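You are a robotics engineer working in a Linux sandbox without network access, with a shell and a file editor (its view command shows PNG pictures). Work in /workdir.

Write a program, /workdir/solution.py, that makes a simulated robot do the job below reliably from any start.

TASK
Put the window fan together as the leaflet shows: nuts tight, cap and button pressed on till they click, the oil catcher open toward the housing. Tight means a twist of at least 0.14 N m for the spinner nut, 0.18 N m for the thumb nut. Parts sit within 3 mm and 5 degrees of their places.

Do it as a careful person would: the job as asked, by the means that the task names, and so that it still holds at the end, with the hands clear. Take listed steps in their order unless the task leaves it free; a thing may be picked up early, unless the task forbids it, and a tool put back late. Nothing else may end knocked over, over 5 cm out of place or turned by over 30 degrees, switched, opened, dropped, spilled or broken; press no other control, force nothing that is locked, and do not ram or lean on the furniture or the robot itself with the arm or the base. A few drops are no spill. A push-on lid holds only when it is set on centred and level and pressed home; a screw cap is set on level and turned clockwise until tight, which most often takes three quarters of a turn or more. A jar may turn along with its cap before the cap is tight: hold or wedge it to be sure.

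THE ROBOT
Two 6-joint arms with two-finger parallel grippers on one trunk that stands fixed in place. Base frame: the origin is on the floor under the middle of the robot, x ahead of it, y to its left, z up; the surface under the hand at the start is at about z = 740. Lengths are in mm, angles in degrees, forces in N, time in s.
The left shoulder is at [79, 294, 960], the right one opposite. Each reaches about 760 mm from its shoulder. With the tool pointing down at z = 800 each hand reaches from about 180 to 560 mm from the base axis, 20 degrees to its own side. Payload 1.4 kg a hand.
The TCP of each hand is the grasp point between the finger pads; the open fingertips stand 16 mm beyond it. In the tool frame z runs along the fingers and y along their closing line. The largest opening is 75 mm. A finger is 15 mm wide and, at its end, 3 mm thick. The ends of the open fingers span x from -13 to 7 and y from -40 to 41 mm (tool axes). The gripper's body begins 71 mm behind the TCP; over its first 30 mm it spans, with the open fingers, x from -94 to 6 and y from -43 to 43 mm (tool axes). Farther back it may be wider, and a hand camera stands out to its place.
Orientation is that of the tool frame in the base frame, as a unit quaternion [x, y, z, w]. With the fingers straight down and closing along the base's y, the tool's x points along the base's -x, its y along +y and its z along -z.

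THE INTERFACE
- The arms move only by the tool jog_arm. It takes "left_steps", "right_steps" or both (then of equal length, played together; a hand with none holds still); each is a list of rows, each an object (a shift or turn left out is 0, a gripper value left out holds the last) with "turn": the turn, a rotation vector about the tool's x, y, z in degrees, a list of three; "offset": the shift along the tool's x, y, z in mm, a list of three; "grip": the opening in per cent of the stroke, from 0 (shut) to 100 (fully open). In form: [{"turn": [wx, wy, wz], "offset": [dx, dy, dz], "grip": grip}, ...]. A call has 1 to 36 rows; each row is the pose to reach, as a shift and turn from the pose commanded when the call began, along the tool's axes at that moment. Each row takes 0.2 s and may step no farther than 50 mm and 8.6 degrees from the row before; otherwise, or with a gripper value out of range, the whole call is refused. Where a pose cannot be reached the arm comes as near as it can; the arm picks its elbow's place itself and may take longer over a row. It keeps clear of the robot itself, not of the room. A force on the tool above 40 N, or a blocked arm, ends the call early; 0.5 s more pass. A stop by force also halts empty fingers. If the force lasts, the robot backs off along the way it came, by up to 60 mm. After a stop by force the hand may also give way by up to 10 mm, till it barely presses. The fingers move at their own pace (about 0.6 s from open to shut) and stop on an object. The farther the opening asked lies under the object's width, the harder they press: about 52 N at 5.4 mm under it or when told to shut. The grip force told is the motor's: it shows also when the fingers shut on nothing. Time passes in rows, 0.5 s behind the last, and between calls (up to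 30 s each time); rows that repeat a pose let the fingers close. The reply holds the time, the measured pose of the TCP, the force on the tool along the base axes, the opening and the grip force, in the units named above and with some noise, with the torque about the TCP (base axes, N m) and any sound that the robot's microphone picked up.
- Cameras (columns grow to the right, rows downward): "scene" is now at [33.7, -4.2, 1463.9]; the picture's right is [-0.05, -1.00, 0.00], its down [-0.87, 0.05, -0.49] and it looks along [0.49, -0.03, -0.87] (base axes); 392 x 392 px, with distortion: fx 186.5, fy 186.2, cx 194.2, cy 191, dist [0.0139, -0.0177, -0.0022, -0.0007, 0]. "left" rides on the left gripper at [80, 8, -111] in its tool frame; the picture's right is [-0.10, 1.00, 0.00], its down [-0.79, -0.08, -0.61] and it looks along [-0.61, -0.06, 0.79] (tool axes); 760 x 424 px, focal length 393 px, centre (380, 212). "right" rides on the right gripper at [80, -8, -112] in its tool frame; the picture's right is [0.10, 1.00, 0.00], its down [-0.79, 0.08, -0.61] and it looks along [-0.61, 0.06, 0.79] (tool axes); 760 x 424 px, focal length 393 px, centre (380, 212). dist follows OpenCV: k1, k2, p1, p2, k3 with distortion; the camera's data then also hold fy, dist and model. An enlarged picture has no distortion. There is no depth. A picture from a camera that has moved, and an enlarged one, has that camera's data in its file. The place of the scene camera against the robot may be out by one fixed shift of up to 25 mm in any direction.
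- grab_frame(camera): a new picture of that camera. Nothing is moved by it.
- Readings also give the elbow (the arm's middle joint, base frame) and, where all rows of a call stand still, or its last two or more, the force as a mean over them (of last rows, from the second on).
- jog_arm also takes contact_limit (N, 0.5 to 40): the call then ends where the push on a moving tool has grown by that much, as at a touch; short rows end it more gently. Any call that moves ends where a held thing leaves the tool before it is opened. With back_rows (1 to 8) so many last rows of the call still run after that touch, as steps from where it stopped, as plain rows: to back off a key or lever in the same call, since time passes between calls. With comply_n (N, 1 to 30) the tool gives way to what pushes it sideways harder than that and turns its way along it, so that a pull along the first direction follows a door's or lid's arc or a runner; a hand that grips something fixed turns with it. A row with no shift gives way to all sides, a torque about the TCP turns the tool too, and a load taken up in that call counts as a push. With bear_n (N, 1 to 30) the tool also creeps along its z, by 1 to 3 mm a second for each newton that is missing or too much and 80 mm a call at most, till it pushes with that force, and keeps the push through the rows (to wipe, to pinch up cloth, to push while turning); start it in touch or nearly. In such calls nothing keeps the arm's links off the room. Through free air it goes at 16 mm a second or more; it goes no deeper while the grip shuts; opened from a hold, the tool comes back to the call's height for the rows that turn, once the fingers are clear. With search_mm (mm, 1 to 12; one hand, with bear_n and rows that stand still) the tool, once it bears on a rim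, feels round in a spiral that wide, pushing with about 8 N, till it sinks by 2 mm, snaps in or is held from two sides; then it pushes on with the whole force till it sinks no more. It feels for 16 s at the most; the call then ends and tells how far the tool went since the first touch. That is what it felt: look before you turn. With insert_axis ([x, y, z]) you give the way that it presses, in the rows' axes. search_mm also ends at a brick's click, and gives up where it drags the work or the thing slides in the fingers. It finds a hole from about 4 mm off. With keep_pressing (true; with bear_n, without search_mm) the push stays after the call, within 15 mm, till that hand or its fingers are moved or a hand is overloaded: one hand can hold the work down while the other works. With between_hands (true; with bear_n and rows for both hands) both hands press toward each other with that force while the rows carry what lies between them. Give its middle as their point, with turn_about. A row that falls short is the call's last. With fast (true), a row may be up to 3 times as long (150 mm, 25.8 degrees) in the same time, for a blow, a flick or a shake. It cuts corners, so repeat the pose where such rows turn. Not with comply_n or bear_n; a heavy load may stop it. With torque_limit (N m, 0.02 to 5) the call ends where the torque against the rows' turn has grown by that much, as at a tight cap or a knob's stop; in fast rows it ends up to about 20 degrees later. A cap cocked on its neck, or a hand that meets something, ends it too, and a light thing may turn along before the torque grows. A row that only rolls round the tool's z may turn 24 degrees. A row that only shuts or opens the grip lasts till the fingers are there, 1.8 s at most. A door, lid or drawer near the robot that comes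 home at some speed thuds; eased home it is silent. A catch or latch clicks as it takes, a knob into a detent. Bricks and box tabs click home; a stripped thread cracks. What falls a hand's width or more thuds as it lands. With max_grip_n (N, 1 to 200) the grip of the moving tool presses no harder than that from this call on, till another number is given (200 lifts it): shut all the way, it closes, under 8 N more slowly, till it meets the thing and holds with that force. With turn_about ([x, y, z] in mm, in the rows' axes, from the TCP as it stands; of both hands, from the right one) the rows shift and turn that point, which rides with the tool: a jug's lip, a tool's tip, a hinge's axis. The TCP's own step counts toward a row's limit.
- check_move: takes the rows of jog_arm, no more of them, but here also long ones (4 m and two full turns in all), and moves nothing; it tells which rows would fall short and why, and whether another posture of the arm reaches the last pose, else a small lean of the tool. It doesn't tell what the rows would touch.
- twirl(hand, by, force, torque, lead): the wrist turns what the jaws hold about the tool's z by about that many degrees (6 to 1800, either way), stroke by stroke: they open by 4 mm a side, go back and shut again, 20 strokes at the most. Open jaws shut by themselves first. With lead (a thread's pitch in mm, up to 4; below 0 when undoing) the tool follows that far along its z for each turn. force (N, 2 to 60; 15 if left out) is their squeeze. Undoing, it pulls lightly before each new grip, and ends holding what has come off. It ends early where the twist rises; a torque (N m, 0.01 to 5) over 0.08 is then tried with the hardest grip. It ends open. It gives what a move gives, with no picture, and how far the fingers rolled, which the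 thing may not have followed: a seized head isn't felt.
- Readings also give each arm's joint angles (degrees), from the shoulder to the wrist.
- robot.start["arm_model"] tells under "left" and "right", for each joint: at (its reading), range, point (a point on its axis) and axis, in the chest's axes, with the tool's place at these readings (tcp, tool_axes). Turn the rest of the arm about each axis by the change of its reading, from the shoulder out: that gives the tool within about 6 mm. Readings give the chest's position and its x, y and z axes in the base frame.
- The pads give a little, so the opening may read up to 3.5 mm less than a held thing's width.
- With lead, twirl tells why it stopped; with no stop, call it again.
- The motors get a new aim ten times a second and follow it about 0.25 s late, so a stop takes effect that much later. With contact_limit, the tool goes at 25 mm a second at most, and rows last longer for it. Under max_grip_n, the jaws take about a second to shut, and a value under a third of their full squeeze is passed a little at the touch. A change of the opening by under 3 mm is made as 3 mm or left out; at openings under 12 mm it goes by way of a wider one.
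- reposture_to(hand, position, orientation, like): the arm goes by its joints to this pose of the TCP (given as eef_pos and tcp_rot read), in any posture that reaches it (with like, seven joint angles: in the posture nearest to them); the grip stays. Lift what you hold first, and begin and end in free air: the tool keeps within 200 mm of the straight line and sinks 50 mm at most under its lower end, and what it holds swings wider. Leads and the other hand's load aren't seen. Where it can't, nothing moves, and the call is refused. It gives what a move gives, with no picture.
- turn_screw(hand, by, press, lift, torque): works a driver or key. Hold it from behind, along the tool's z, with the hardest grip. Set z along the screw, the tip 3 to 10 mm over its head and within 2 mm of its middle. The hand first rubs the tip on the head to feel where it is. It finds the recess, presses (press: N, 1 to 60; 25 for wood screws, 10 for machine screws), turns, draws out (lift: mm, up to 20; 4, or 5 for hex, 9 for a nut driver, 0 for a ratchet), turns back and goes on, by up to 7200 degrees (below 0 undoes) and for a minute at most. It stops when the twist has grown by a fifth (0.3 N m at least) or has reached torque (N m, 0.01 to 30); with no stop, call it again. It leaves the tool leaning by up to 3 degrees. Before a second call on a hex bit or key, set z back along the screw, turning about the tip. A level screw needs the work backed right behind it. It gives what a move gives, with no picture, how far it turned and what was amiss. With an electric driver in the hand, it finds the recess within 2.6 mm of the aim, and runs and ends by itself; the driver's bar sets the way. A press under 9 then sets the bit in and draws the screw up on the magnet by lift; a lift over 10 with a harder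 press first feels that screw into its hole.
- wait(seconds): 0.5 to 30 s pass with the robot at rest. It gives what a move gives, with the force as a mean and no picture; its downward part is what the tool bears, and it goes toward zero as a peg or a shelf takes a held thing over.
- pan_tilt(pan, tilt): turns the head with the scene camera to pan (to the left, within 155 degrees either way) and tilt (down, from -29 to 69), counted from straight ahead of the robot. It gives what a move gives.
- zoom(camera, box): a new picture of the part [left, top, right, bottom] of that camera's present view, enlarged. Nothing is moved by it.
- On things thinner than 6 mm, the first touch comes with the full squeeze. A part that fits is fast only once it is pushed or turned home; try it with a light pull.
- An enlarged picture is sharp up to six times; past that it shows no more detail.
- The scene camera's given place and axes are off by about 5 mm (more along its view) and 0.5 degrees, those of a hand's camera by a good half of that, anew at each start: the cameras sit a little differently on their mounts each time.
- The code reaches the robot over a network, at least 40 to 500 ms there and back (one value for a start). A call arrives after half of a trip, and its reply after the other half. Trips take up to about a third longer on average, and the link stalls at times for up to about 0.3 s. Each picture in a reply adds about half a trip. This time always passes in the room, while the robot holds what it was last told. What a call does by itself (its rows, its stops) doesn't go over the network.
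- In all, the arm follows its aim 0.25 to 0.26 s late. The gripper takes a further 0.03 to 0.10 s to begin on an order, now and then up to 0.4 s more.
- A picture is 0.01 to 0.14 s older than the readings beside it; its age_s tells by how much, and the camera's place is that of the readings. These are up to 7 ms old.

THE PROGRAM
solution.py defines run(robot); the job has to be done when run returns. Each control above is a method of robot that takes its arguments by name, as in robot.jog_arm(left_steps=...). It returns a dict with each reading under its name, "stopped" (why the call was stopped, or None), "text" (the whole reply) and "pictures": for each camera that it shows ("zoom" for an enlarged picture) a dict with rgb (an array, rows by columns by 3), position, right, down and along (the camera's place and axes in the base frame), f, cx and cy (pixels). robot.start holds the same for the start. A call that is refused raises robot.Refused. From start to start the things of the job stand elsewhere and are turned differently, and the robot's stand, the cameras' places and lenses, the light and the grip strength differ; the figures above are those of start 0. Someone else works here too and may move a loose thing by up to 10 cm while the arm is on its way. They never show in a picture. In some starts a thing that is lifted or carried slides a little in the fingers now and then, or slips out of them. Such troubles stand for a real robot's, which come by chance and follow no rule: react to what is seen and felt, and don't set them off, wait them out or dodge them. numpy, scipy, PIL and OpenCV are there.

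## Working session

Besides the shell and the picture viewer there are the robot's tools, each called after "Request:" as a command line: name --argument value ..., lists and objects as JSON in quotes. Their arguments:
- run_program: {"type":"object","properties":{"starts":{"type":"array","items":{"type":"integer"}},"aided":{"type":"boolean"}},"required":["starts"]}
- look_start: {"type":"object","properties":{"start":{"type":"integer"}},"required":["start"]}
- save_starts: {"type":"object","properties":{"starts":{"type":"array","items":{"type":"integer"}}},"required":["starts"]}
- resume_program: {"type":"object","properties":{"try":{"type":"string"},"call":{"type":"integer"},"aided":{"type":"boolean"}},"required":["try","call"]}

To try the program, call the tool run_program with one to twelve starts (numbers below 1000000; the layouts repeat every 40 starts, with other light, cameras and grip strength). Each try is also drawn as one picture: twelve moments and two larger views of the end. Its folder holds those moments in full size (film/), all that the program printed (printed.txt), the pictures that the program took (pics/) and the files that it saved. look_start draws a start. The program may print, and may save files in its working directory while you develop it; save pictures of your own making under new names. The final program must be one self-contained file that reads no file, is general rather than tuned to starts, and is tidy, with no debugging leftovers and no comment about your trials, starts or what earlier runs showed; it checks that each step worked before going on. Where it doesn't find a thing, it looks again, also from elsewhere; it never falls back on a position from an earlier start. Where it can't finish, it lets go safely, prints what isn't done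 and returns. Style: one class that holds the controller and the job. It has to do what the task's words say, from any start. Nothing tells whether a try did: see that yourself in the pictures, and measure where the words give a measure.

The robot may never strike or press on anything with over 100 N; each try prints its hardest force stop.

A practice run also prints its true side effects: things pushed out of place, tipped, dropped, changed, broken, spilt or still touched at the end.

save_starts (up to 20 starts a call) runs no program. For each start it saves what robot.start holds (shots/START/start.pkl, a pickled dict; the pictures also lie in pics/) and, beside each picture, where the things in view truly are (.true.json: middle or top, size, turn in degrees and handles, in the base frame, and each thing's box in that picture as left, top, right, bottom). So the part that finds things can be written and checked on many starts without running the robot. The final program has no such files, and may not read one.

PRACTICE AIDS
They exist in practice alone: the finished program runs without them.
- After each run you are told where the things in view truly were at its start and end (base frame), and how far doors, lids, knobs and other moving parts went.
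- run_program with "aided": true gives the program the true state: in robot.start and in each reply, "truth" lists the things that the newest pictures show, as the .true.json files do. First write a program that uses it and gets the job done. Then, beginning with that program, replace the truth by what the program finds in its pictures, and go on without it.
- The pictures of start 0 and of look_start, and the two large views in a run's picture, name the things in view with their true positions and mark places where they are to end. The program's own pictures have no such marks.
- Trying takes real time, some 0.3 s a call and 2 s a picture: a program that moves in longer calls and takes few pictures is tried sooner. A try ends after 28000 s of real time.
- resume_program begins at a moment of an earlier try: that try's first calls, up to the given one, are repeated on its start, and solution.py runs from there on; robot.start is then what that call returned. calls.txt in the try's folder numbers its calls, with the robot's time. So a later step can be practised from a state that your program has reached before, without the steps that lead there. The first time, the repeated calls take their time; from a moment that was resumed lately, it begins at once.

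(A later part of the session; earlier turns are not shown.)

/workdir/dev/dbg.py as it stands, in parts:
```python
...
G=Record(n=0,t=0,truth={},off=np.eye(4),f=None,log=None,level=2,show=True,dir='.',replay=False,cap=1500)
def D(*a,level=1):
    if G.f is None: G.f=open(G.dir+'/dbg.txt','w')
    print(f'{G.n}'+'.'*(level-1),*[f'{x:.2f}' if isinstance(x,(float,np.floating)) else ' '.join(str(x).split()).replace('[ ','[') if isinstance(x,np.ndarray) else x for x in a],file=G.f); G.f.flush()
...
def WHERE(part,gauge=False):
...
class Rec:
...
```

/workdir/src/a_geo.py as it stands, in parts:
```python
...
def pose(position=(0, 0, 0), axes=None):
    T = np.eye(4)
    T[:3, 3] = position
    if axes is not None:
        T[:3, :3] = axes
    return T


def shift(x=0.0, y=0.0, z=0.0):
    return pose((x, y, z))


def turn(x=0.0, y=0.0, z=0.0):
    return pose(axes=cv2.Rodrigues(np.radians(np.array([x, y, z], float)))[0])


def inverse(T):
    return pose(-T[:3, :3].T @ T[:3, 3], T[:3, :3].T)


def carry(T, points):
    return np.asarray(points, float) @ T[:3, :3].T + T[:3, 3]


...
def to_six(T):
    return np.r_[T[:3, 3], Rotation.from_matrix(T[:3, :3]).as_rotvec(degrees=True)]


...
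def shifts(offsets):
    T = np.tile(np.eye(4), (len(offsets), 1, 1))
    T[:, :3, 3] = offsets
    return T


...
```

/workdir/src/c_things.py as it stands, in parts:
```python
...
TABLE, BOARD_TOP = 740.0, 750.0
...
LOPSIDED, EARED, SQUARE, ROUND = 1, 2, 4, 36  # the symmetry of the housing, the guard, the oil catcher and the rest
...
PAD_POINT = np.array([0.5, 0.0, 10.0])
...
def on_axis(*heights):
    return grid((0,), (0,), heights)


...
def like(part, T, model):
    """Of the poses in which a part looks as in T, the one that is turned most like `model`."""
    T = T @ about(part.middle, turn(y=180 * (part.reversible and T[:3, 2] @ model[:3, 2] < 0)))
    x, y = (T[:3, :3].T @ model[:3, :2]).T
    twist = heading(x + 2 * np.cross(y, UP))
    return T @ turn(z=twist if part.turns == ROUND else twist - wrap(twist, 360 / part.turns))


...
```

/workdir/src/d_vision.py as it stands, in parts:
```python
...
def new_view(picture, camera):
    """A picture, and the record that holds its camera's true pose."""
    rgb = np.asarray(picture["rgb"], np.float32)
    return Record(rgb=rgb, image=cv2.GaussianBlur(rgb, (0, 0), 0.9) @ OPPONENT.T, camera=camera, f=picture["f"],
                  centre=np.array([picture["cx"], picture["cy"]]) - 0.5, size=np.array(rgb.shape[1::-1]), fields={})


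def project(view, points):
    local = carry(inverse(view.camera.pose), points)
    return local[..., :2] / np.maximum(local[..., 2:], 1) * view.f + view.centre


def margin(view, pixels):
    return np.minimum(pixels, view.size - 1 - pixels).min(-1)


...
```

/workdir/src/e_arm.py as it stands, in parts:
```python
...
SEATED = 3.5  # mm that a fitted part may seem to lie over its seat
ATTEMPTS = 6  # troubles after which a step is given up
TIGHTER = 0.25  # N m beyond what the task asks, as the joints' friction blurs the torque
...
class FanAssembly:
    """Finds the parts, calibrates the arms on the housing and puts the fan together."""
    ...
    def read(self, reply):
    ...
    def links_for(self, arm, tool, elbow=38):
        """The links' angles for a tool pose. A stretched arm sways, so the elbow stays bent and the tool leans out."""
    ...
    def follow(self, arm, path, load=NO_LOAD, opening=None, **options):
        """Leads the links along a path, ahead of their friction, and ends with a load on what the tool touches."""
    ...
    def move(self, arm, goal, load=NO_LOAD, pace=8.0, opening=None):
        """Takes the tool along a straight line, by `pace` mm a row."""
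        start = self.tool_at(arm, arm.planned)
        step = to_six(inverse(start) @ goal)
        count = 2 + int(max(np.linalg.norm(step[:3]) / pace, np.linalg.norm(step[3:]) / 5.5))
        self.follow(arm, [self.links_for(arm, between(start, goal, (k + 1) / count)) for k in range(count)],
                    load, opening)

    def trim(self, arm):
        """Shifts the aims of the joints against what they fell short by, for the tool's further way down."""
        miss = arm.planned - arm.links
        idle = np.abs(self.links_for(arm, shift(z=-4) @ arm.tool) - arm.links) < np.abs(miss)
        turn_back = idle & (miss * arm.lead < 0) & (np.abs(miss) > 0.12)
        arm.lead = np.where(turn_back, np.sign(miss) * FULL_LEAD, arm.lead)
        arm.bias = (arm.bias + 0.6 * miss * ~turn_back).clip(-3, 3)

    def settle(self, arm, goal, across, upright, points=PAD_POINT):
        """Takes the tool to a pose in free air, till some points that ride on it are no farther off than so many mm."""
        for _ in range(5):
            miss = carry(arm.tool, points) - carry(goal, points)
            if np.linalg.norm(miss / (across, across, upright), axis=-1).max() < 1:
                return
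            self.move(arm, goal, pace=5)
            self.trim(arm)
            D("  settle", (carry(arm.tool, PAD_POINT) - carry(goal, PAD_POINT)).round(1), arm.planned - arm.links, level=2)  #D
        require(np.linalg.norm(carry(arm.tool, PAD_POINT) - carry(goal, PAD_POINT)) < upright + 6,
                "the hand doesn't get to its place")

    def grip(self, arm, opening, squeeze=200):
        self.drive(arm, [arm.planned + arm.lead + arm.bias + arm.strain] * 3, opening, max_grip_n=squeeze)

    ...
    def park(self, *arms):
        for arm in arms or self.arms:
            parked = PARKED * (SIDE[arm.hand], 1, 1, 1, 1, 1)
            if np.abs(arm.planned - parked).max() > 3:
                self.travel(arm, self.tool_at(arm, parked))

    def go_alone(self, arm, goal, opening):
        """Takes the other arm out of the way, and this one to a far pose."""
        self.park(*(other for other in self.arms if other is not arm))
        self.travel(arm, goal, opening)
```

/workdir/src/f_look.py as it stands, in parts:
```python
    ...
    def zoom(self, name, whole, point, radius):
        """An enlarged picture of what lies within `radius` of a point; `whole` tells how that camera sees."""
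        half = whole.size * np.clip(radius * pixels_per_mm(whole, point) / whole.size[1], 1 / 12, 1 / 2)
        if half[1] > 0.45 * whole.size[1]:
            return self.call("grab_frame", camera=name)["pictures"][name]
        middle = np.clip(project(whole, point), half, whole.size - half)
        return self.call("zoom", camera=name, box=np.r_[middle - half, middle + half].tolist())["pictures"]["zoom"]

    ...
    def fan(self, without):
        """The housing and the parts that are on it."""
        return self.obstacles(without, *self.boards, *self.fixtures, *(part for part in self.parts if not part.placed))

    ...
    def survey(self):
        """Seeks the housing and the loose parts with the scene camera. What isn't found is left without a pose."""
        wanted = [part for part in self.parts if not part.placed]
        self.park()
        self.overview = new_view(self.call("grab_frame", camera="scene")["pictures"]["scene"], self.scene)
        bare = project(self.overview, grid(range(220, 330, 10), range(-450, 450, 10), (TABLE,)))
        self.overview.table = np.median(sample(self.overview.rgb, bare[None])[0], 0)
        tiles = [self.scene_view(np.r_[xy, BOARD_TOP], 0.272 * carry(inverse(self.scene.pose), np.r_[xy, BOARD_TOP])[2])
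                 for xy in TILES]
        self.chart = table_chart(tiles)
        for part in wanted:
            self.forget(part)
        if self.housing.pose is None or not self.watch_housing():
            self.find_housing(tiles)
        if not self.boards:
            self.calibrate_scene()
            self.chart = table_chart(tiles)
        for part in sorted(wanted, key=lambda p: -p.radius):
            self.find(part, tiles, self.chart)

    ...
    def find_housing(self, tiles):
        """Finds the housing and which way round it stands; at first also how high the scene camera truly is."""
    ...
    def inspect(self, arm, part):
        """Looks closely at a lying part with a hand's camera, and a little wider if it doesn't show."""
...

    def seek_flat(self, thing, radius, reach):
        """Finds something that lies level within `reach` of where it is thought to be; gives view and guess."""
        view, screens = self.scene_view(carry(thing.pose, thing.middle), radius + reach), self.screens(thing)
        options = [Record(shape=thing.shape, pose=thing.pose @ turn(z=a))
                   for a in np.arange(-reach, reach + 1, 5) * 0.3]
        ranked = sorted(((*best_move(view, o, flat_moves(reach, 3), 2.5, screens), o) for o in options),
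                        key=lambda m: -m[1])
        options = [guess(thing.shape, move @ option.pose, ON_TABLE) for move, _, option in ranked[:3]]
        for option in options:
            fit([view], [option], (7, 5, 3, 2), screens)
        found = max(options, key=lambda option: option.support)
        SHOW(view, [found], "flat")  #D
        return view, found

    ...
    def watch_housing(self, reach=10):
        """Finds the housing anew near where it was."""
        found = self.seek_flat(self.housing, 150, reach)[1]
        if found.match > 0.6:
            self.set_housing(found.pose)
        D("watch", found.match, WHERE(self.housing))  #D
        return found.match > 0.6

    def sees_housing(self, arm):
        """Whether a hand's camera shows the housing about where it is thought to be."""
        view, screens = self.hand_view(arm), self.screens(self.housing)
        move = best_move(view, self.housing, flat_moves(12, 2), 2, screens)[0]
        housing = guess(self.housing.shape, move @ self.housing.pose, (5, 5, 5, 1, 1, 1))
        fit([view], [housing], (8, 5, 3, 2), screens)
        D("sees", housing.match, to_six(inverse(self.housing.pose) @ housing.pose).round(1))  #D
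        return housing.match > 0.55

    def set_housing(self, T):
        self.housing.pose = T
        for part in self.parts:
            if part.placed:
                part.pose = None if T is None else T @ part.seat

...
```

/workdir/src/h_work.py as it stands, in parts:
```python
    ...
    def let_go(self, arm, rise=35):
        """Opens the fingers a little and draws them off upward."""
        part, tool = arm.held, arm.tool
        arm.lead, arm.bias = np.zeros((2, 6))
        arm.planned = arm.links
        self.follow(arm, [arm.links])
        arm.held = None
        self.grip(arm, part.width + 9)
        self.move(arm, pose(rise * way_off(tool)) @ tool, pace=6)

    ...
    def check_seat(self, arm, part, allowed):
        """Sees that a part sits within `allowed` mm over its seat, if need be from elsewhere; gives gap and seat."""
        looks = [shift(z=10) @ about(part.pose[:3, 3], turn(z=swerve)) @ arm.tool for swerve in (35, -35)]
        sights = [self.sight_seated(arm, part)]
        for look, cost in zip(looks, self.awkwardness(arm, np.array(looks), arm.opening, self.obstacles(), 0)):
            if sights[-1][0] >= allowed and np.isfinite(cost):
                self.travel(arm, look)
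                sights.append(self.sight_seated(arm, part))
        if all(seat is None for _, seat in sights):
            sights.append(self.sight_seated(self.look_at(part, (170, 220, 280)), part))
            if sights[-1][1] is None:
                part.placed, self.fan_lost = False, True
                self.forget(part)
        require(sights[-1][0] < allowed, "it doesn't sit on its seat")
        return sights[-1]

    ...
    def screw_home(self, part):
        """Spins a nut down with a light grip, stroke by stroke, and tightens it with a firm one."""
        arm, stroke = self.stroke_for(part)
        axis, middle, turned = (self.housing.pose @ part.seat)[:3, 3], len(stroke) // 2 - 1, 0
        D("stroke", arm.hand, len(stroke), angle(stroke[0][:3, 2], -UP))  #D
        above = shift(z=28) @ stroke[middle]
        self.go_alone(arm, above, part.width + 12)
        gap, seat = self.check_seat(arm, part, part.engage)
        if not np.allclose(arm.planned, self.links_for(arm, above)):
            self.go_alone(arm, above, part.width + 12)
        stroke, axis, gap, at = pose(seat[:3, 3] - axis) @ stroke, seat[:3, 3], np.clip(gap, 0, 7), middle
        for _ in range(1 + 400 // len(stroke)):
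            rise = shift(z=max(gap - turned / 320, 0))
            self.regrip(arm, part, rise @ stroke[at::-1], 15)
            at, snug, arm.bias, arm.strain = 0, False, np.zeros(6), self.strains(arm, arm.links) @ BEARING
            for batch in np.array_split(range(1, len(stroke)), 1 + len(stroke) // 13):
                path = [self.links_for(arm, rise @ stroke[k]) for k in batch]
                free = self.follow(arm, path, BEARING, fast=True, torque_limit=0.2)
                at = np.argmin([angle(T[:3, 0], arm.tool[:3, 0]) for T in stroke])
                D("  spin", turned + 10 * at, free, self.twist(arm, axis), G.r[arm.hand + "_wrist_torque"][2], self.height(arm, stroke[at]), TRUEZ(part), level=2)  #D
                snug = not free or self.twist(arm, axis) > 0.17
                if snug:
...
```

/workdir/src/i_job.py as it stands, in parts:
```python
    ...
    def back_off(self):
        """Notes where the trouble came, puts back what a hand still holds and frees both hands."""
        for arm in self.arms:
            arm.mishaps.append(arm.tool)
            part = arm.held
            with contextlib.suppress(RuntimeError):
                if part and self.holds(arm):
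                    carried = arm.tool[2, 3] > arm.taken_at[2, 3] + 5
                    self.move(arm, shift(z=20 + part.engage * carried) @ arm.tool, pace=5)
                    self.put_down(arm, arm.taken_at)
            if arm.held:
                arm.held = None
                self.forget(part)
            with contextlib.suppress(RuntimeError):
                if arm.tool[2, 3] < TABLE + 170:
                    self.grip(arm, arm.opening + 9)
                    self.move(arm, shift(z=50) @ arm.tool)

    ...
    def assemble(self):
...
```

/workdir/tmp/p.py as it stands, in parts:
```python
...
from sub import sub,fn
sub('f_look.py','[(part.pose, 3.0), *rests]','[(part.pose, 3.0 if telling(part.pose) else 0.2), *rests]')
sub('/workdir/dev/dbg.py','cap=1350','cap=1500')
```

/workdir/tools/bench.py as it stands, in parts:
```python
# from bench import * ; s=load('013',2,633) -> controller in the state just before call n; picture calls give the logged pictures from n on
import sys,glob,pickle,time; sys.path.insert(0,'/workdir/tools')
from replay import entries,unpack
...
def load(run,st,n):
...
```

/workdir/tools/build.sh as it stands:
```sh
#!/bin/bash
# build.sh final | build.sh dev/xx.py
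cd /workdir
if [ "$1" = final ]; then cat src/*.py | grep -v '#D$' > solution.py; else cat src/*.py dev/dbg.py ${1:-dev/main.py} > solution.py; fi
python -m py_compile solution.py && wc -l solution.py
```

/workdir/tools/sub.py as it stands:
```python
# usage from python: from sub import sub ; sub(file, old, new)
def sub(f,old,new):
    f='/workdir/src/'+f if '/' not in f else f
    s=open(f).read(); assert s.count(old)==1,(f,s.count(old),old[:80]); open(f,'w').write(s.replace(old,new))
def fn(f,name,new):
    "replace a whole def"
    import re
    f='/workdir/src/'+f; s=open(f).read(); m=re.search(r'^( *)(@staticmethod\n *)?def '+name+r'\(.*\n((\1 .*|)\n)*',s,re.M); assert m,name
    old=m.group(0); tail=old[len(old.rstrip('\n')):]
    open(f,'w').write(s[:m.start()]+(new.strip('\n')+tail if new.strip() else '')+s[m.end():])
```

View /workdir/tmp/m.png

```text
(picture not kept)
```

```bash
cd /workdir
python3 - <<'EOF'
import glob,re,numpy as np
big=[];T=[]
for f in sorted(sum((glob.glob(f'/workdir/runs/0{r}_start*/dbg.txt') for r in (19,20,21,22,23,24,25,27)),[])):
    n=f.split('/')[-2][1:].replace('_start',':'); L=open(f).read().split('\n'); cur=None
    for k,l in enumerate(L):
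        w=l.split()
        if len(w)<2: continue
        if w[1]=='settle':
            m=np.array([float(x) for x in re.findall(r'\[(.*?)\]',l)[0].split()])
            if np.linalg.norm(m[:2])>7 or abs(m[2])>11: big.append((n,w[0],m.tolist(),L[k+1].split()[1], re.findall(r'\[(.*?)\]',L[k+1])[:1]))
        if w[1]=='stroke': cur=[n,w[0],w[2][0],w[4],[]]; T.append(cur)
        if w[1]=='tighten': cur[4].append((float(w[3]),float(w[4])))
print(len(big))
for b in big[:45]: print(*b)
T=[t for t in T if t[4]]
print('rounds',np.bincount([len(t[4]) for t in T]))
for t in sorted(T,key=lambda t:-max(x[1] for x in t[4]))[:6]+sorted(T,key=lambda t:-len(t[4]))[:4]: print(t[:4],len(t[4]),' '.join(f'{a:.2f}/{b:.2f}' for a,b in t[4][-8:]))
EOF
```

```text
24
19:21 364. [4.4, -2.9, 11.1] settle ['3.2 -1.9 5.8']
19:28 325. [-6.6, 4.2, -2.9] settle ['-5.6 4.4 -2.8']
19:28 326. [-5.6, 4.4, -2.8] settle ['-4.3 3.1 -1.3']
20:58 439. [5.8, -1.5, 11.6] settle ['5.5 -1.1 6.7']
21:51 301. [-26.4, -8.3, -11.8] settle ['-31. -9. -16.4']
21:51 302. [-31.0, -9.0, -16.4] settle ['-26.9 -8.3 -11.3']
21:51 303. [-26.9, -8.3, -11.3] settle ['-27.1 -8.5 -8.4']
21:51 304. [-27.1, -8.5, -8.4] settle ['-26.8 -9.1 -9.6']
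21:51 305. [-26.8, -9.1, -9.6] TROUBLE []
21:56 153. [-3.8, -0.8, -11.9] settle ['-0.5 0.8 -2.9']
22:57 465. [6.6, 5.1, 4.7] settle ['1.3 0.5 -6.6']
22:62 396. [-6.8, 3.0, -11.1] settle ['1. -0.6 0.8']
22:64 601. [-11.4, 8.5, -5.6] settle ['-11. 8.2 -5.5']
22:64 602. [-11.0, 8.2, -5.5] settle ['-11.3 8.2 -6. ']
22:64 603. [-11.3, 8.2, -6.0] settle ['-11.3 8.2 -5.9']
22:64 604. [-11.3, 8.2, -5.9] settle ['-11.3 8.1 -6.1']
22:64 605. [-11.3, 8.1, -6.1] TROUBLE []
22:65 181. [-4.5, 0.4, -14.8] settle ['0.7 -0.7 -3. ']
23:91 298. [4.6, 1.2, 11.4] settle ['1.7 -0.2 4.6']
24:100 526. [-0.0, 0.2, -11.1] settle ['0.5 -0.2 -2.2']
24:105 203. [-4.0, 2.0, -13.8] settle ['-1.7 2.6 -6.1']
25:122 833. [3.0, 1.2, 14.0] settle ['2.2 -0.1 4.6']
25:128 504. [4.8, 0.6, 11.1] settle ['0.2 -1.2 -1.9']
25:139 307. [7.6, -2.1, 9.6] settle ['4. -0.2 2.7']
rounds [ 0  0  0 34 18 12  6  9  9 22 26  0  0 22 11 14  4  3  7  1  5  0  0  6
  0  0  0  0  0  1  0  0  0  1  0  0  0  0  0  0  0  0  0  1  0  0  0  0
  0  0  0  0  0  1]
['21:43', '329', 'r', '15.00'] 3 0.32/0.38 0.52/0.52 0.84/0.84
['20:58', '322', 'r', '5.00'] 3 0.27/0.27 0.53/0.53 0.81/0.81
['25:120', '313', 'r', '15.00'] 3 0.29/0.29 0.59/0.59 0.80/0.80
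['25:128', '375', 'r', '15.00'] 3 0.21/0.21 0.55/0.55 0.79/0.79
['19:25', '346', 'r', '4.99'] 4 0.16/0.16 0.22/0.22 0.33/0.33 0.65/0.77
['25:122', '288', 'l', '5.01'] 3 0.27/0.27 0.46/0.46 0.77/0.77
['23:85', '724', 'r', '0.01'] 53 0.33/0.33 0.21/0.21 0.23/0.23 0.16/0.16 0.20/0.20 0.25/0.25 0.49/0.49 0.49/0.49
['25:120', '531', 'l', '35.01'] 43 0.22/0.22 0.21/0.21 0.13/0.13 0.20/0.20 0.25/0.25 0.28/0.28 0.42/0.42 0.46/0.46
['25:106', '774', 'r', '0.01'] 33 0.21/0.21 0.17/0.17 0.23/0.23 0.22/0.22 0.34/0.34 0.27/0.27 0.43/0.43 0.44/0.44
['24:105', '674', 'r', '40.00'] 29 0.32/0.32 0.34/0.34 0.28/0.28 0.22/0.22 0.17/0.17 0.21/0.21 0.28/0.28 0.44/0.44
```

```bash
cd /workdir && cp -r src old/src026 && cat > tools/t_refind.py <<'EOF'
import json,os
from bench import *
from PIL import Image
def pic(f):
    j=json.load(open(f.replace('.png','.json'))); j['rgb']=np.array(Image.open(f).convert('RGB')); return j
fs=sorted(glob.glob('/workdir/runs/026_start32/pics/83[0-8]_*.png'))
s=load('027',32,583); s.park=lambda *a:None
for a in s.arms: a.held=None; a.tool=shift(0,600,1000)
queue=[pic(f) for f in fs]
def get(**kw):
    p=queue.pop(0) if len(queue)>1 else queue[0]
    return dict(text='',pictures={k:p for k in('zoom','scene')})
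s.robot.zoom=s.robot.grab_frame=get; s.robot.Refused=KeyError
try: s.survey()
except RuntimeError as e: print(e)
print(WHERE(s.housing))
EOF
cd tools; python3 t_refind.py 2>&1 | cut -c1-170; grep -n -A24 "^def likely_spots" ../src/d_vision.py; grep -n -A22 "^def rest_turns" ../src/*.py | cut -d- -f3-; grep -n -A14 "^def kind" ../src/c_things.py
```

```text
583 watch 0.41 [456.5 -49.2 804.5] tilt 0 dir -146 yaw -92.0 | err [ 0.2 -0.1 5.5] tilt 0 yaw -92.0
583.   spot housing [579.5 -80. ] match 0.54 colour 0.27
583 found housing 0.00 NONE
the housing isn't to be seen
NONE
243:def likely_spots(chart, part, taken, count):
244-    """Where the chart shows something round of a part's colour and size, the likeliest first."""
245-    size = int(1.5 * part.radius / CHART_STEP)
246-    rows, columns = np.mgrid[-size:size + 1, -size:size + 1] * CHART_STEP
247-    radius, bearing = np.hypot(rows, columns), 2 * np.arctan2(rows, columns)
248-    face, rim = (np.float32((radius >= low) & (radius <= high)) for low, high in (
249-        part.band or (0, part.radius), part.band or (0.7 * part.radius, 1.4 * part.radius)))
250-    colour = cv2.filter2D(likeness(chart.hues, part.colour) * np.float32(1 - 0.8 * taken), -1, face / face.sum())
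251-    roundness = sum(cv2.filter2D(chart.edges[..., k], -1, rim * wave(bearing) / rim.sum())
252-                    for k, wave in enumerate((np.cos, np.sin)))
253-    score = colour * (1.0 if part.name == "fan wheel" else roundness.clip(0))
254-    top = score.max()
255-    for _ in range(count):
256-        spot = chart.points[np.unravel_index(score.argmax(), CHART_SIZE)]
257-        if score.max() > 0.15 * top:
258-            yield spot
259-        score[np.linalg.norm(chart.points - spot, axis=2) < 1.6 * part.radius] = 0
260-
261-
262-def rest_turns(part):
263-    """The ways in which a part may lie, each with the degrees by which it may lean off that."""
264-    about_axis = range(0, 360 // part.turns, {LOPSIDED: 6, EARED: 4}.get(part.turns, 15))
265-    ways = [(turn(z=a), 0.01 if part.turns == LOPSIDED else 4.0 if part.band else 0.7) for a in about_axis]
266-    if part.band:
267-        return ways + [(turn(*tilt), 3.0) for tilt in circle(7, 0, 6) if part.turns == ROUND]
../src/d_vision.py:262:def rest_turns(part):
    """The ways in which a part may lie, each with the degrees by which it may lean off that."""
    about_axis = range(0, 360 // part.turns, {LOPSIDED: 6, EARED: 4}.get(part.turns, 15))
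    ways = [(turn(z=a), 0.01 if part.turns == LOPSIDED else 4.0 if part.band else 0.7) for a in about_axis]
    if part.band:
        return ways + [(turn(*tilt), 3.0) for tilt in circle(7, 0, 6) if part.turns == ROUND]
    ways += [(turn(z=a) @ turn(y=180), 0.7) for a in about_axis if not part.reversible]
    if part.turns == SQUARE:
        return ways + [(turn(z=a) @ turn(y=90), 5.0) for a in range(0, 360, 15)]
    leans = (25, 45, 90) if part.middle[2] > part.radius / 4 else (25, 45)
    return ways + [(turn(z=a) @ turn(y=lean), 10.0) for a in range(0, 360, 30) for lean in leans]


110:def kind(name, shape, colour, seat, width, grips, turns=ROUND, fastening=None, engage=0.0, band=None, weight=0.1):
111-    """A part of the fan.
112-
113-    colour: brightness and two hues against the table's, then their spreads. seat: its pose on the housing.
114-    width, grips: what the fingers close on, and where. turns: in how many ways it looks the same about its axis.
115-    engage: how far over its seat it first meets the housing. band: of a large part, the radii by which it is known.
116-    fastening: the twist (N m) that makes a nut tight, or "click". weight: in N.
117-    """
118-    body = np.concatenate([solid.points for solid in shape.solids])
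119-    radius = np.hypot(*shape.solids[0 if turns == EARED else -1].points[:, :2].T).max()
120-    rings = np.linspace(*band, 4) * 0.95 if band else np.linspace(0.4, 0.7, 4) * radius
121-    return Record(name=name, shape=shape, colour=np.reshape(colour, (2, 3)), seat=seat, width=width,
122-                  grips=np.array(grips, float), turns=turns, fastening=fastening, engage=engage, band=band,
123-                  weight=weight, body=body, middle=UP * body[:, 2].max() / 2, radius=radius,
124-                  face=np.concatenate([circle(r, 0) for r in rings]), reversible=name in ("brass spacer", "red washer"),
```

```bash
cd /workdir && python3 - <<'EOF'
import sys; sys.path.insert(0,'/workdir/tools')
from sub import sub,fn
import inspect; print(inspect.getsource(sub))
sub('f_look.py','''        if self.housing.pose is None or not self.watch_housing():
            self.find_housing(tiles)''','''        if self.housing.pose is None or not self.trace_housing():
            self.find_housing(tiles)''')
sub('f_look.py','''    def sees_housing(self, arm):''','''    def trace_housing(self):
        """Finds the housing, with all that is on it, where it was or where it has been pushed; tells whether it did."""
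        if not self.fan_lost and self.watch_housing():
            return True
        self.set_housing(self.seek_flat(self.housing, 150, 110)[1].pose)
        return self.watch_housing()

    def sees_housing(self, arm):''')
sub('e_arm.py','''            self.move(arm, goal, pace=5)
            self.trim(arm)
''','''            self.move(arm, goal, pace=5)
            if np.linalg.norm((carry(arm.tool, PAD_POINT) - carry(goal, PAD_POINT))[:2]) > CAUGHT:
                self.fan_lost = True
                raise RuntimeError("the hand has caught on something")
            self.trim(arm)
''')
sub('e_arm.py','''ATTEMPTS = 6''','''CAUGHT = 12  # mm beside its goal from which a hand is taken to be held back
ATTEMPTS = 6''')
sub('e_arm.py','''    def grip(self, arm, opening, squeeze=200):''','''    def relax(self, arm):
        """Takes the load off whatever the hand touches."""
        arm.lead, arm.bias = np.zeros((2, 6))
        arm.planned = arm.links
        self.follow(arm, [arm.links])

    def grip(self, arm, opening, squeeze=200):''')
sub('h_work.py','''        arm.lead, arm.bias = np.zeros((2, 6))
        arm.planned = arm.links
        self.follow(arm, [arm.links])
        arm.held = None''','''        self.relax(arm)
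        arm.held = None''')
sub('i_job.py','''                if arm.tool[2, 3] < TABLE + 170:
''','''                if arm.tool[2, 3] < TABLE + 170:
                    self.relax(arm)
''')
EOF
diff -r old/src026 src | grep -c '^[<>]'
cat > tools/t_wide.py <<'EOF'
import os
from bench import *
G.show=False; G.f=open(os.devnull,'w'); rng=np.random.default_rng(int(sys.argv[1]))
cases=[]
for d in sorted(glob.glob('/workdir/runs/02[1-7]_start*')):
    if not os.path.exists(d+'/snap.pkl') or not os.path.exists(d+'/log.pkl'): continue
    calls=[l.split()[3] for l in open(d+'/calls.txt')]
    ns=[k+1 for k in range(len(calls)-9) if calls[k]=='grab_frame' and set(calls[k+1:k+9])=={'zoom'}]
    done=[int(l.split()[0]) for l in open(d+'/dbg.txt') if ' DONE ' in l]
    if ns and done and ns[-1]>done[0]: cases.append((d[-20:].split('/')[-1][:3],d.split('start')[-1],ns[-1],sum(x<=ns[-1] for x in done)))
for run,st,n,stage in cases[int(sys.argv[1])::2]:
    s=load(run,st,n); s.robot.Refused=KeyError
    pics=[s.robot.zoom()['pictures']['zoom'] for _ in range(9)]
    T=s.housing.pose; mid=carry(T,s.housing.middle)
    tile=max(pics[1:8],key=lambda p:margin(new_view(p,s.scene),project(new_view(p,s.scene),mid)))
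    out=[]
    for k in range(2):
        q=[tile,pics[8]]; s.robot.zoom=s.robot.grab_frame=lambda **kw:dict(text='',pictures=dict.fromkeys(('zoom','scene'),q.pop(0)))
        a=rng.uniform(0,6.3); r=(25,100)[k]
        s.set_housing(shift(r*np.cos(a),r*np.sin(a))@T@turn(z=rng.uniform(-25,25))); s.fan_lost=True
        t=time.time(); ok=s.trace_housing(); e=to_six(inverse(T)@s.housing.pose)
        out.append(f'{ok} {np.linalg.norm(e[:2]):.1f} {e[5]:.1f} {time.time()-t:.0f}s')
    print(run,st,n,'stage',stage,*out,flush=True)
EOF
cd tools; (OMP_NUM_THREADS=1 timeout 550 python3 t_wide.py 0 > ../tmp/w0.txt 2>&1 & OMP_NUM_THREADS=1 timeout 550 python3 t_wide.py 1 > ../tmp/w1.txt 2>&1; wait); cat ../tmp/w0.txt ../tmp/w1.txt
```

```text
def sub(f,old,new):
    f='/workdir/src/'+f if '/' not in f else f
    s=open(f).read(); assert s.count(old)==1,(f,s.count(old),old[:80]); open(f,'w').write(s.replace(old,new))

24
021 40 452 stage 4 True 0.0 -0.0 6s True 0.0 -0.0 6s
021 49 151 stage 1 True 0.2 -0.0 7s True 0.2 -0.0 7s
021 52 293 stage 4 True 0.1 0.0 7s True 0.1 0.0 6s
021 61 802 stage 9 False 49.1 0.5 5s False 51.7 -9.0 6s
022 59 1008 stage 9 True 0.3 -0.1 6s False 83.0 30.6 5s
022 67 517 stage 5 True 0.0 0.0 6s True 0.0 0.0 7s
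023 85 203 stage 2 True 0.0 -0.0 7s True 0.0 -0.0 7s
023 90 265 stage 4 True 0.0 0.0 7s True 0.0 0.0 6s
024 108 226 stage 3 True 0.1 0.0 7s True 0.1 0.0 7s
024 98 755 stage 8 False 61.5 13.5 5s False 31.6 22.6 6s
025 106 472 stage 5 True 0.3 0.0 6s True 0.3 0.0 7s
025 122 949 stage 9 False 49.3 13.7 6s True 0.0 0.0 5s
025 139 1003 stage 9 True 0.5 -0.2 6s True 0.5 -0.2 6s
021 45 236 stage 2 True 0.0 0.0 7s True 0.0 0.0 7s
021 51 869 stage 10 True 0.1 0.0 6s False 44.2 26.0 5s
021 56 186 stage 2 False 6.1 -0.5 7s True 5.0 -0.3 6s
022 40 300 stage 4 True 0.0 0.0 6s True 0.0 0.0 6s
022 65 638 stage 5 True 0.1 -0.0 6s True 0.1 -0.0 6s
022 82 921 stage 9 False 84.4 -4.8 6s False 54.3 27.7 5s
023 88 613 stage 5 True 0.2 -0.0 6s True 0.2 -0.0 6s
024 105 603 stage 5 True 0.0 -0.0 6s True 0.0 -0.0 6s
024 95 506 stage 5 True 0.0 -0.0 5s True 0.0 -0.0 7s
024 99 469 stage 5 True 0.1 -0.0 6s True 0.1 -0.0 4s
025 121 404 stage 5 True 0.3 0.0 5s True 0.3 0.0 6s
025 128 522 stage 5 True 0.1 -0.0 6s True 0.1 -0.0 6s
027 32 913 stage 9 False 67.1 12.4 6s False 34.1 14.1 5s
```

```bash
cd /workdir && python3 - <<'EOF'
import sys; sys.path.insert(0,'/workdir/tools')
from sub import sub,fn
sub('f_look.py','''        self.set_housing(self.seek_flat(self.housing, 150, 110)[1].pose)
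        return self.watch_housing()
''','''        top = [thing for thing in self.fan(None) if thing.turns in (LOPSIDED, EARED)][-1]
        self.set_housing(self.seek_flat(top, 150, 110)[1].pose @ inverse(top.seat))
        self.set_housing(self.seek_flat(self.housing, 150, 3, range(0, 360, 2))[1].pose)
        return self.watch_housing()
''')
sub('f_look.py','''    def seek_flat(self, thing, radius, reach):''','''    def seek_flat(self, thing, radius, reach, yaws=None):''')
sub('f_look.py','''                   for a in np.arange(-reach, reach + 1, 5) * 0.3]''','''                   for a in yaws or np.arange(-reach, reach + 1, 5) * 0.3]''')
EOF
sed -i 's/q=\[tile,pics\[8\]\]/q=[tile,pics[8],pics[8]]/; s/for k in range(2):/for k in range(4 if stage>5 else 1):/; s/r=(25,100)\[k\]/r=(100,25,60,15)[k]/' tools/t_wide.py
cd tools; (OMP_NUM_THREADS=1 timeout 550 python3 t_wide.py 0 > ../tmp/w0.txt 2>&1 & OMP_NUM_THREADS=1 timeout 550 python3 t_wide.py 1 > ../tmp/w1.txt 2>&1; wait); cat ../tmp/w0.txt ../tmp/w1.txt | sort -n -k5
```

```text
021 49 151 stage 1 True 0.2 -0.0 6s
021 45 236 stage 2 True 0.0 0.0 6s
021 56 186 stage 2 True 5.5 -0.2 7s
023 85 203 stage 2 True 0.0 -0.0 6s
024 108 226 stage 3 True 0.1 0.0 7s
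021 40 452 stage 4 True 0.0 -0.0 5s
021 52 293 stage 4 True 0.1 0.0 7s
022 40 300 stage 4 True 0.0 0.0 7s
023 90 265 stage 4 True 0.0 0.0 7s
022 65 638 stage 5 True 0.1 -0.0 7s
022 67 517 stage 5 True 0.0 0.0 7s
023 88 613 stage 5 True 0.2 -0.0 8s
024 105 603 stage 5 True 0.0 -0.0 7s
024 95 506 stage 5 True 0.0 -0.0 7s
024 99 469 stage 5 True 0.1 -0.0 6s
025 106 472 stage 5 True 0.3 0.0 7s
025 121 404 stage 5 True 0.3 0.0 7s
025 128 522 stage 5 True 0.1 -0.0 6s
024 98 755 stage 8 True 0.1 0.0 7s True 0.1 0.0 7s True 0.1 0.0 7s True 0.1 0.0 7s
021 61 802 stage 9 True 0.0 -0.0 7s True 0.0 -0.0 8s True 0.0 -0.0 7s True 0.0 -0.0 8s
022 59 1008 stage 9 True 0.3 -0.1 8s True 0.3 -0.1 8s True 0.3 -0.1 8s True 0.3 -0.1 8s
022 82 921 stage 9 True 0.4 -0.1 8s True 0.4 -0.1 8s True 0.4 -0.1 8s True 0.4 -0.1 8s
025 122 949 stage 9 True 0.0 0.0 7s True 0.0 0.0 8s True 0.0 0.0 7s True 0.0 0.0 7s
025 139 1003 stage 9 True 0.5 -0.2 7s True 0.5 -0.2 7s True 0.5 -0.2 7s True 0.5 -0.2 7s
027 32 913 stage 9 True 0.1 -0.0 7s True 0.1 -0.0 7s True 0.1 -0.0 7s True 0.1 -0.0 8s
021 51 869 stage 10 True 0.1 0.0 8s True 0.1 0.0 8s True 0.1 0.0 8s True 0.1 0.0 8s
```

```bash
cd /workdir && python3 - <<'EOF'
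import sys; sys.path.insert(0,'/workdir/tools')
from sub import sub,fn
s=open('/workdir/src/f_look.py').read()
old=s[s.index('    def trace_housing'):s.index('    def sees_housing')]
sub('f_look.py',old,'''    def trace_housing(self):
        """Finds where the housing has been pushed to, by the guard once that covers it; tells whether it did."""
        before, top = self.housing.pose, [thing for thing in self.fan(None) if thing.turns in (LOPSIDED, EARED)][-1]
        self.set_housing(self.seek_flat(top, 150, 110)[1].pose @ inverse(top.seat))
        self.set_housing(self.seek_flat(self.housing, 150, 3, range(0, 360, 2))[1].pose)
        if self.watch_housing():
            return True
        self.set_housing(before)
        return False

''')
sub('f_look.py','''        if self.housing.pose is None or not self.trace_housing():
''','''        if self.housing.pose is None or (self.fan_lost or not self.watch_housing()) and not self.trace_housing():
''')
sub('h_work.py','''        if all(seat is None for _, seat in sights):
''','''        if all(seat is None for _, seat in sights):
            self.park()
            self.trace_housing()
            part.pose = like(part, self.housing.pose @ part.seat, part.pose)
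''')
sub('h_work.py','''        if not np.allclose(arm.planned, self.links_for(arm, above)):
            self.go_alone(arm, above, part.width + 12)
        stroke, axis, gap, at = pose(seat[:3, 3] - axis) @ stroke, seat[:3, 3], np.clip(gap, 0, 7), middle
''','''        stroke, axis, gap, at = pose(seat[:3, 3] - axis) @ stroke, seat[:3, 3], np.clip(gap, 0, 7), middle
        if not np.allclose(arm.planned, self.links_for(arm, above)):
            self.go_alone(arm, shift(z=28) @ stroke[middle], part.width + 12)
''')
EOF
cat dev/main.py; cat > dev/fault.py <<'EOF'
def run(robot):
    s=G.s=FanAssembly(Rec(robot)); seen=[]
    screw,regrip=s.screw_home,s.regrip
    def bad_screw(part):
        seen.append(part)
        if part is s.parts[6] and sum(p is part for p in seen)==1:
            D('FAULT belief'); s.set_housing(shift(-22,25)@s.housing.pose@turn(z=6))
        return screw(part)
    count=[0]
    def bad_regrip(arm,part,tools,squeeze):
        count[0]+=part is s.parts[6]
        if part is s.parts[6] and count[0]==5:
            D('FAULT dip'); arm.strain=np.zeros(6); s.grip(arm,part.width+10)
            dips=shifts(on_axis(*(-19*np.sin(np.linspace(0.8,np.pi,len(tools))))))
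            s.follow(arm,[s.links_for(arm,T) for T in dips@tools],fast=True); s.trim(arm); s.settle(arm,tools[-1],3.5,3); tools=tools[-1:]
        return regrip(arm,part,tools,squeeze)
    s.screw_home,s.regrip=bad_screw,bad_regrip
    s.assemble()
EOF
python3 tools/wrap.py; tools/build.sh dev/fault.py
```

```text
def run(robot):
  try:
    s=FanAssembly(robot if G.replay else Rec(robot)); G.s=s; s.assemble()
    v=s.scene_view(s.housing.pose[:3,3]+60*UP,160); SHOW(v,[],'end'); D('END',*[TRUEZ(p) for p in s.parts])
  except BaseException: D(_tb.format_exc())
2214 solution.py
```

Request:
run_program --starts '[32,64,38,52]' --aided true

```text
start 32: the program ran to its end; ended at 2160 s after 1132 calls; force stops 0; side effects: none; picture: runs/032_start32/film.png
truly, at the start (base frame, mm): window fan housing middle [600.0, -33.0, 799.0], turned -93.0 degrees; brass spacer middle [403.0, 298.0, 746.0], turned 168.0 degrees; grease ring middle [738.0, 326.0, 775.0], turned 59.0 degrees; fan wheel middle [527.0, 181.0, 765.0], turned -90.0 degrees; fan guard middle [682.0, -418.0, 780.0], turned -3.0 degrees; oil catcher middle [398.0, 194.0, 765.0], turned -152.0 degrees; spinner nut middle [397.0, -296.0, 753.0], turned -21.0 degrees; thumb nut middle [529.0, -181.0, 752.0], turned -101.0 degrees; thumb nut middle [486.0, -216.0, 758.0], turned -167.0 degrees; guard cap middle [331.0, -405.0, 746.0], turned 43.0 degrees; speed button middle [459.0, -452.0, 760.0], turned -164.0 degrees; fan guard board middle [614.0, -330.0, 745.0], turned -90.0 degrees
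truly, at the end (base frame, mm): window fan housing middle [444.0, -41.0, 799.0], turned -91.0 degrees; grease ring middle [465.0, -42.0, 796.0], turned -6.0 degrees; fan wheel middle [466.0, -43.0, 793.0], turned -113.0 degrees; fan guard middle [465.0, -42.0, 837.0], turned 88.0 degrees; oil catcher middle [348.0, 1.0, 775.0], turned -92.0 degrees; thumb nut middle [380.0, -122.0, 854.0], turned -31.0 degrees; thumb nut middle [550.0, 39.0, 854.0], turned 170.0 degrees; guard cap middle [465.0, -42.0, 867.0], turned -118.0 degrees; speed button middle [335.0, -73.0, 786.0], turned 73.0 degrees
The fan is put together.

start 64: the program ran to its end; ended at 1783 s after 986 calls; force stops 0; side effects: none; picture: runs/032_start64/film.png
truly, at the start (base frame, mm): window fan housing middle [596.0, -52.0, 799.0], turned -89.0 degrees; brass spacer middle [483.0, 364.0, 756.0], turned -113.0 degrees; grease ring middle [698.0, 304.0, 776.0], turned 83.0 degrees; fan wheel middle [392.0, 198.0, 759.0], turned -145.0 degrees; red washer middle [724.0, 135.0, 760.0], turned -90.0 degrees; fan guard middle [669.0, -310.0, 780.0], turned -90.0 degrees; oil catcher middle [561.0, 300.0, 775.0], turned 119.0 degrees; spinner nut middle [511.0, -414.0, 763.0], turned -156.0 degrees; thumb nut middle [536.0, -238.0, 758.0], turned 134.0 degrees; thumb nut middle [421.0, -447.0, 748.0], turned 141.0 degrees; guard cap middle [400.0, -258.0, 746.0], turned -103.0 degrees; speed button middle [416.0, -383.0, 750.0], turned 65.0 degrees; fan wheel board middle [614.0, 240.0, 751.0], turned -90.0 degrees; fan guard board middle [614.0, -330.0, 745.0], turned -90.0 degrees
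truly, at the end (base frame, mm): window fan housing middle [458.0, -45.0, 799.0], turned -86.0 degrees; grease ring middle [479.0, -42.0, 796.0], turned 18.0 degrees; fan wheel middle [479.0, -45.0, 793.0], turned -163.0 degrees; fan guard middle [479.0, -44.0, 837.0], turned -86.0 degrees; oil catcher middle [359.0, -11.0, 775.0], turned -86.0 degrees; thumb nut middle [402.0, -132.0, 854.0], turned -87.0 degrees; thumb nut middle [556.0, 45.0, 854.0], turned -96.0 degrees; guard cap middle [479.0, -44.0, 867.0], turned 92.0 degrees; speed button middle [353.0, -87.0, 786.0], turned -111.0 degrees
The fan is put together.

start 38: the program ran to its end; ended at 1775 s after 982 calls; force stops 0; side effects: none; picture: runs/032_start38/film.png
truly, at the start (base frame, mm): window fan housing middle [564.0, -47.0, 799.0], turned -97.0 degrees; brass spacer middle [294.0, 147.0, 746.0], turned -15.0 degrees; grease ring middle [664.0, 313.0, 776.0], turned -93.0 degrees; fan wheel middle [477.0, 181.0, 765.0], turned -90.0 degrees; red washer middle [674.0, 135.0, 760.0], turned -90.0 degrees; fan guard middle [649.0, -371.0, 780.0], turned -2.0 degrees; oil catcher middle [372.0, 371.0, 765.0], turned 72.0 degrees; spinner nut middle [356.0, -302.0, 753.0], turned 55.0 degrees; thumb nut middle [347.0, -194.0, 748.0], turned 158.0 degrees; thumb nut middle [478.0, -285.0, 758.0], turned 79.0 degrees; guard cap middle [259.0, -376.0, 746.0], turned -49.0 degrees; speed button middle [438.0, -425.0, 760.0], turned 12.0 degrees; fan guard board middle [564.0, -330.0, 745.0], turned -90.0 degrees; fan wheel board middle [564.0, 240.0, 751.0], turned -90.0 degrees
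truly, at the end (base frame, mm): window fan housing middle [474.0, -42.0, 799.0], turned -99.0 degrees; grease ring middle [494.0, -45.0, 796.0], turned -135.0 degrees; fan wheel middle [496.0, -47.0, 793.0], turned -109.0 degrees; fan guard middle [495.0, -46.0, 837.0], turned 81.0 degrees; oil catcher middle [384.0, 12.0, 775.0], turned -99.0 degrees; thumb nut middle [589.0, 24.0, 854.0], turned -167.0 degrees; thumb nut middle [400.0, -114.0, 854.0], turned -153.0 degrees; guard cap middle [495.0, -46.0, 867.0], turned -87.0 degrees; speed button middle [362.0, -60.0, 786.0], turned -118.0 degrees
The fan is put together.

start 52: the program ran to its end; ended at 1817 s after 1024 calls; force stops 0; side effects: none; picture: runs/032_start52/film.png
truly, at the start (base frame, mm): window fan housing middle [544.0, -95.0, 799.0], turned -90.0 degrees; brass spacer middle [315.0, 287.0, 746.0], turned 21.0 degrees; grease ring middle [656.0, 267.0, 776.0], turned 117.0 degrees; fan wheel middle [412.0, 139.0, 765.0], turned 142.0 degrees; red washer middle [672.0, 100.0, 760.0], turned -88.0 degrees; fan guard middle [659.0, -463.0, 780.0], turned 81.0 degrees; oil catcher middle [438.0, 331.0, 775.0], turned -25.0 degrees; spinner nut middle [366.0, -322.0, 753.0], turned 86.0 degrees; thumb nut middle [358.0, -274.0, 748.0], turned 102.0 degrees; thumb nut middle [510.0, -397.0, 758.0], turned 171.0 degrees; guard cap middle [427.0, -524.0, 753.0], turned -111.0 degrees; speed button middle [450.0, -261.0, 760.0], turned 84.0 degrees; fan wheel board middle [558.0, 201.0, 751.0], turned -88.0 degrees; fan guard board middle [579.0, -369.0, 745.0], turned -88.0 degrees
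truly, at the end (base frame, mm): window fan housing middle [462.0, -83.0, 799.0], turned -91.0 degrees; grease ring middle [483.0, -82.0, 796.0], turned 81.0 degrees; fan wheel middle [482.0, -82.0, 793.0], turned 111.0 degrees; fan guard middle [484.0, -84.0, 837.0], turned 89.0 degrees; oil catcher middle [365.0, -41.0, 775.0], turned -91.0 degrees; thumb nut middle [568.0, -2.0, 854.0], turned 134.0 degrees; thumb nut middle [398.0, -164.0, 854.0], turned -34.0 degrees; guard cap middle [484.0, -84.0, 867.0], turned 7.0 degrees; speed button middle [353.0, -115.0, 786.0], turned -107.0 degrees
The fan is put together.
```

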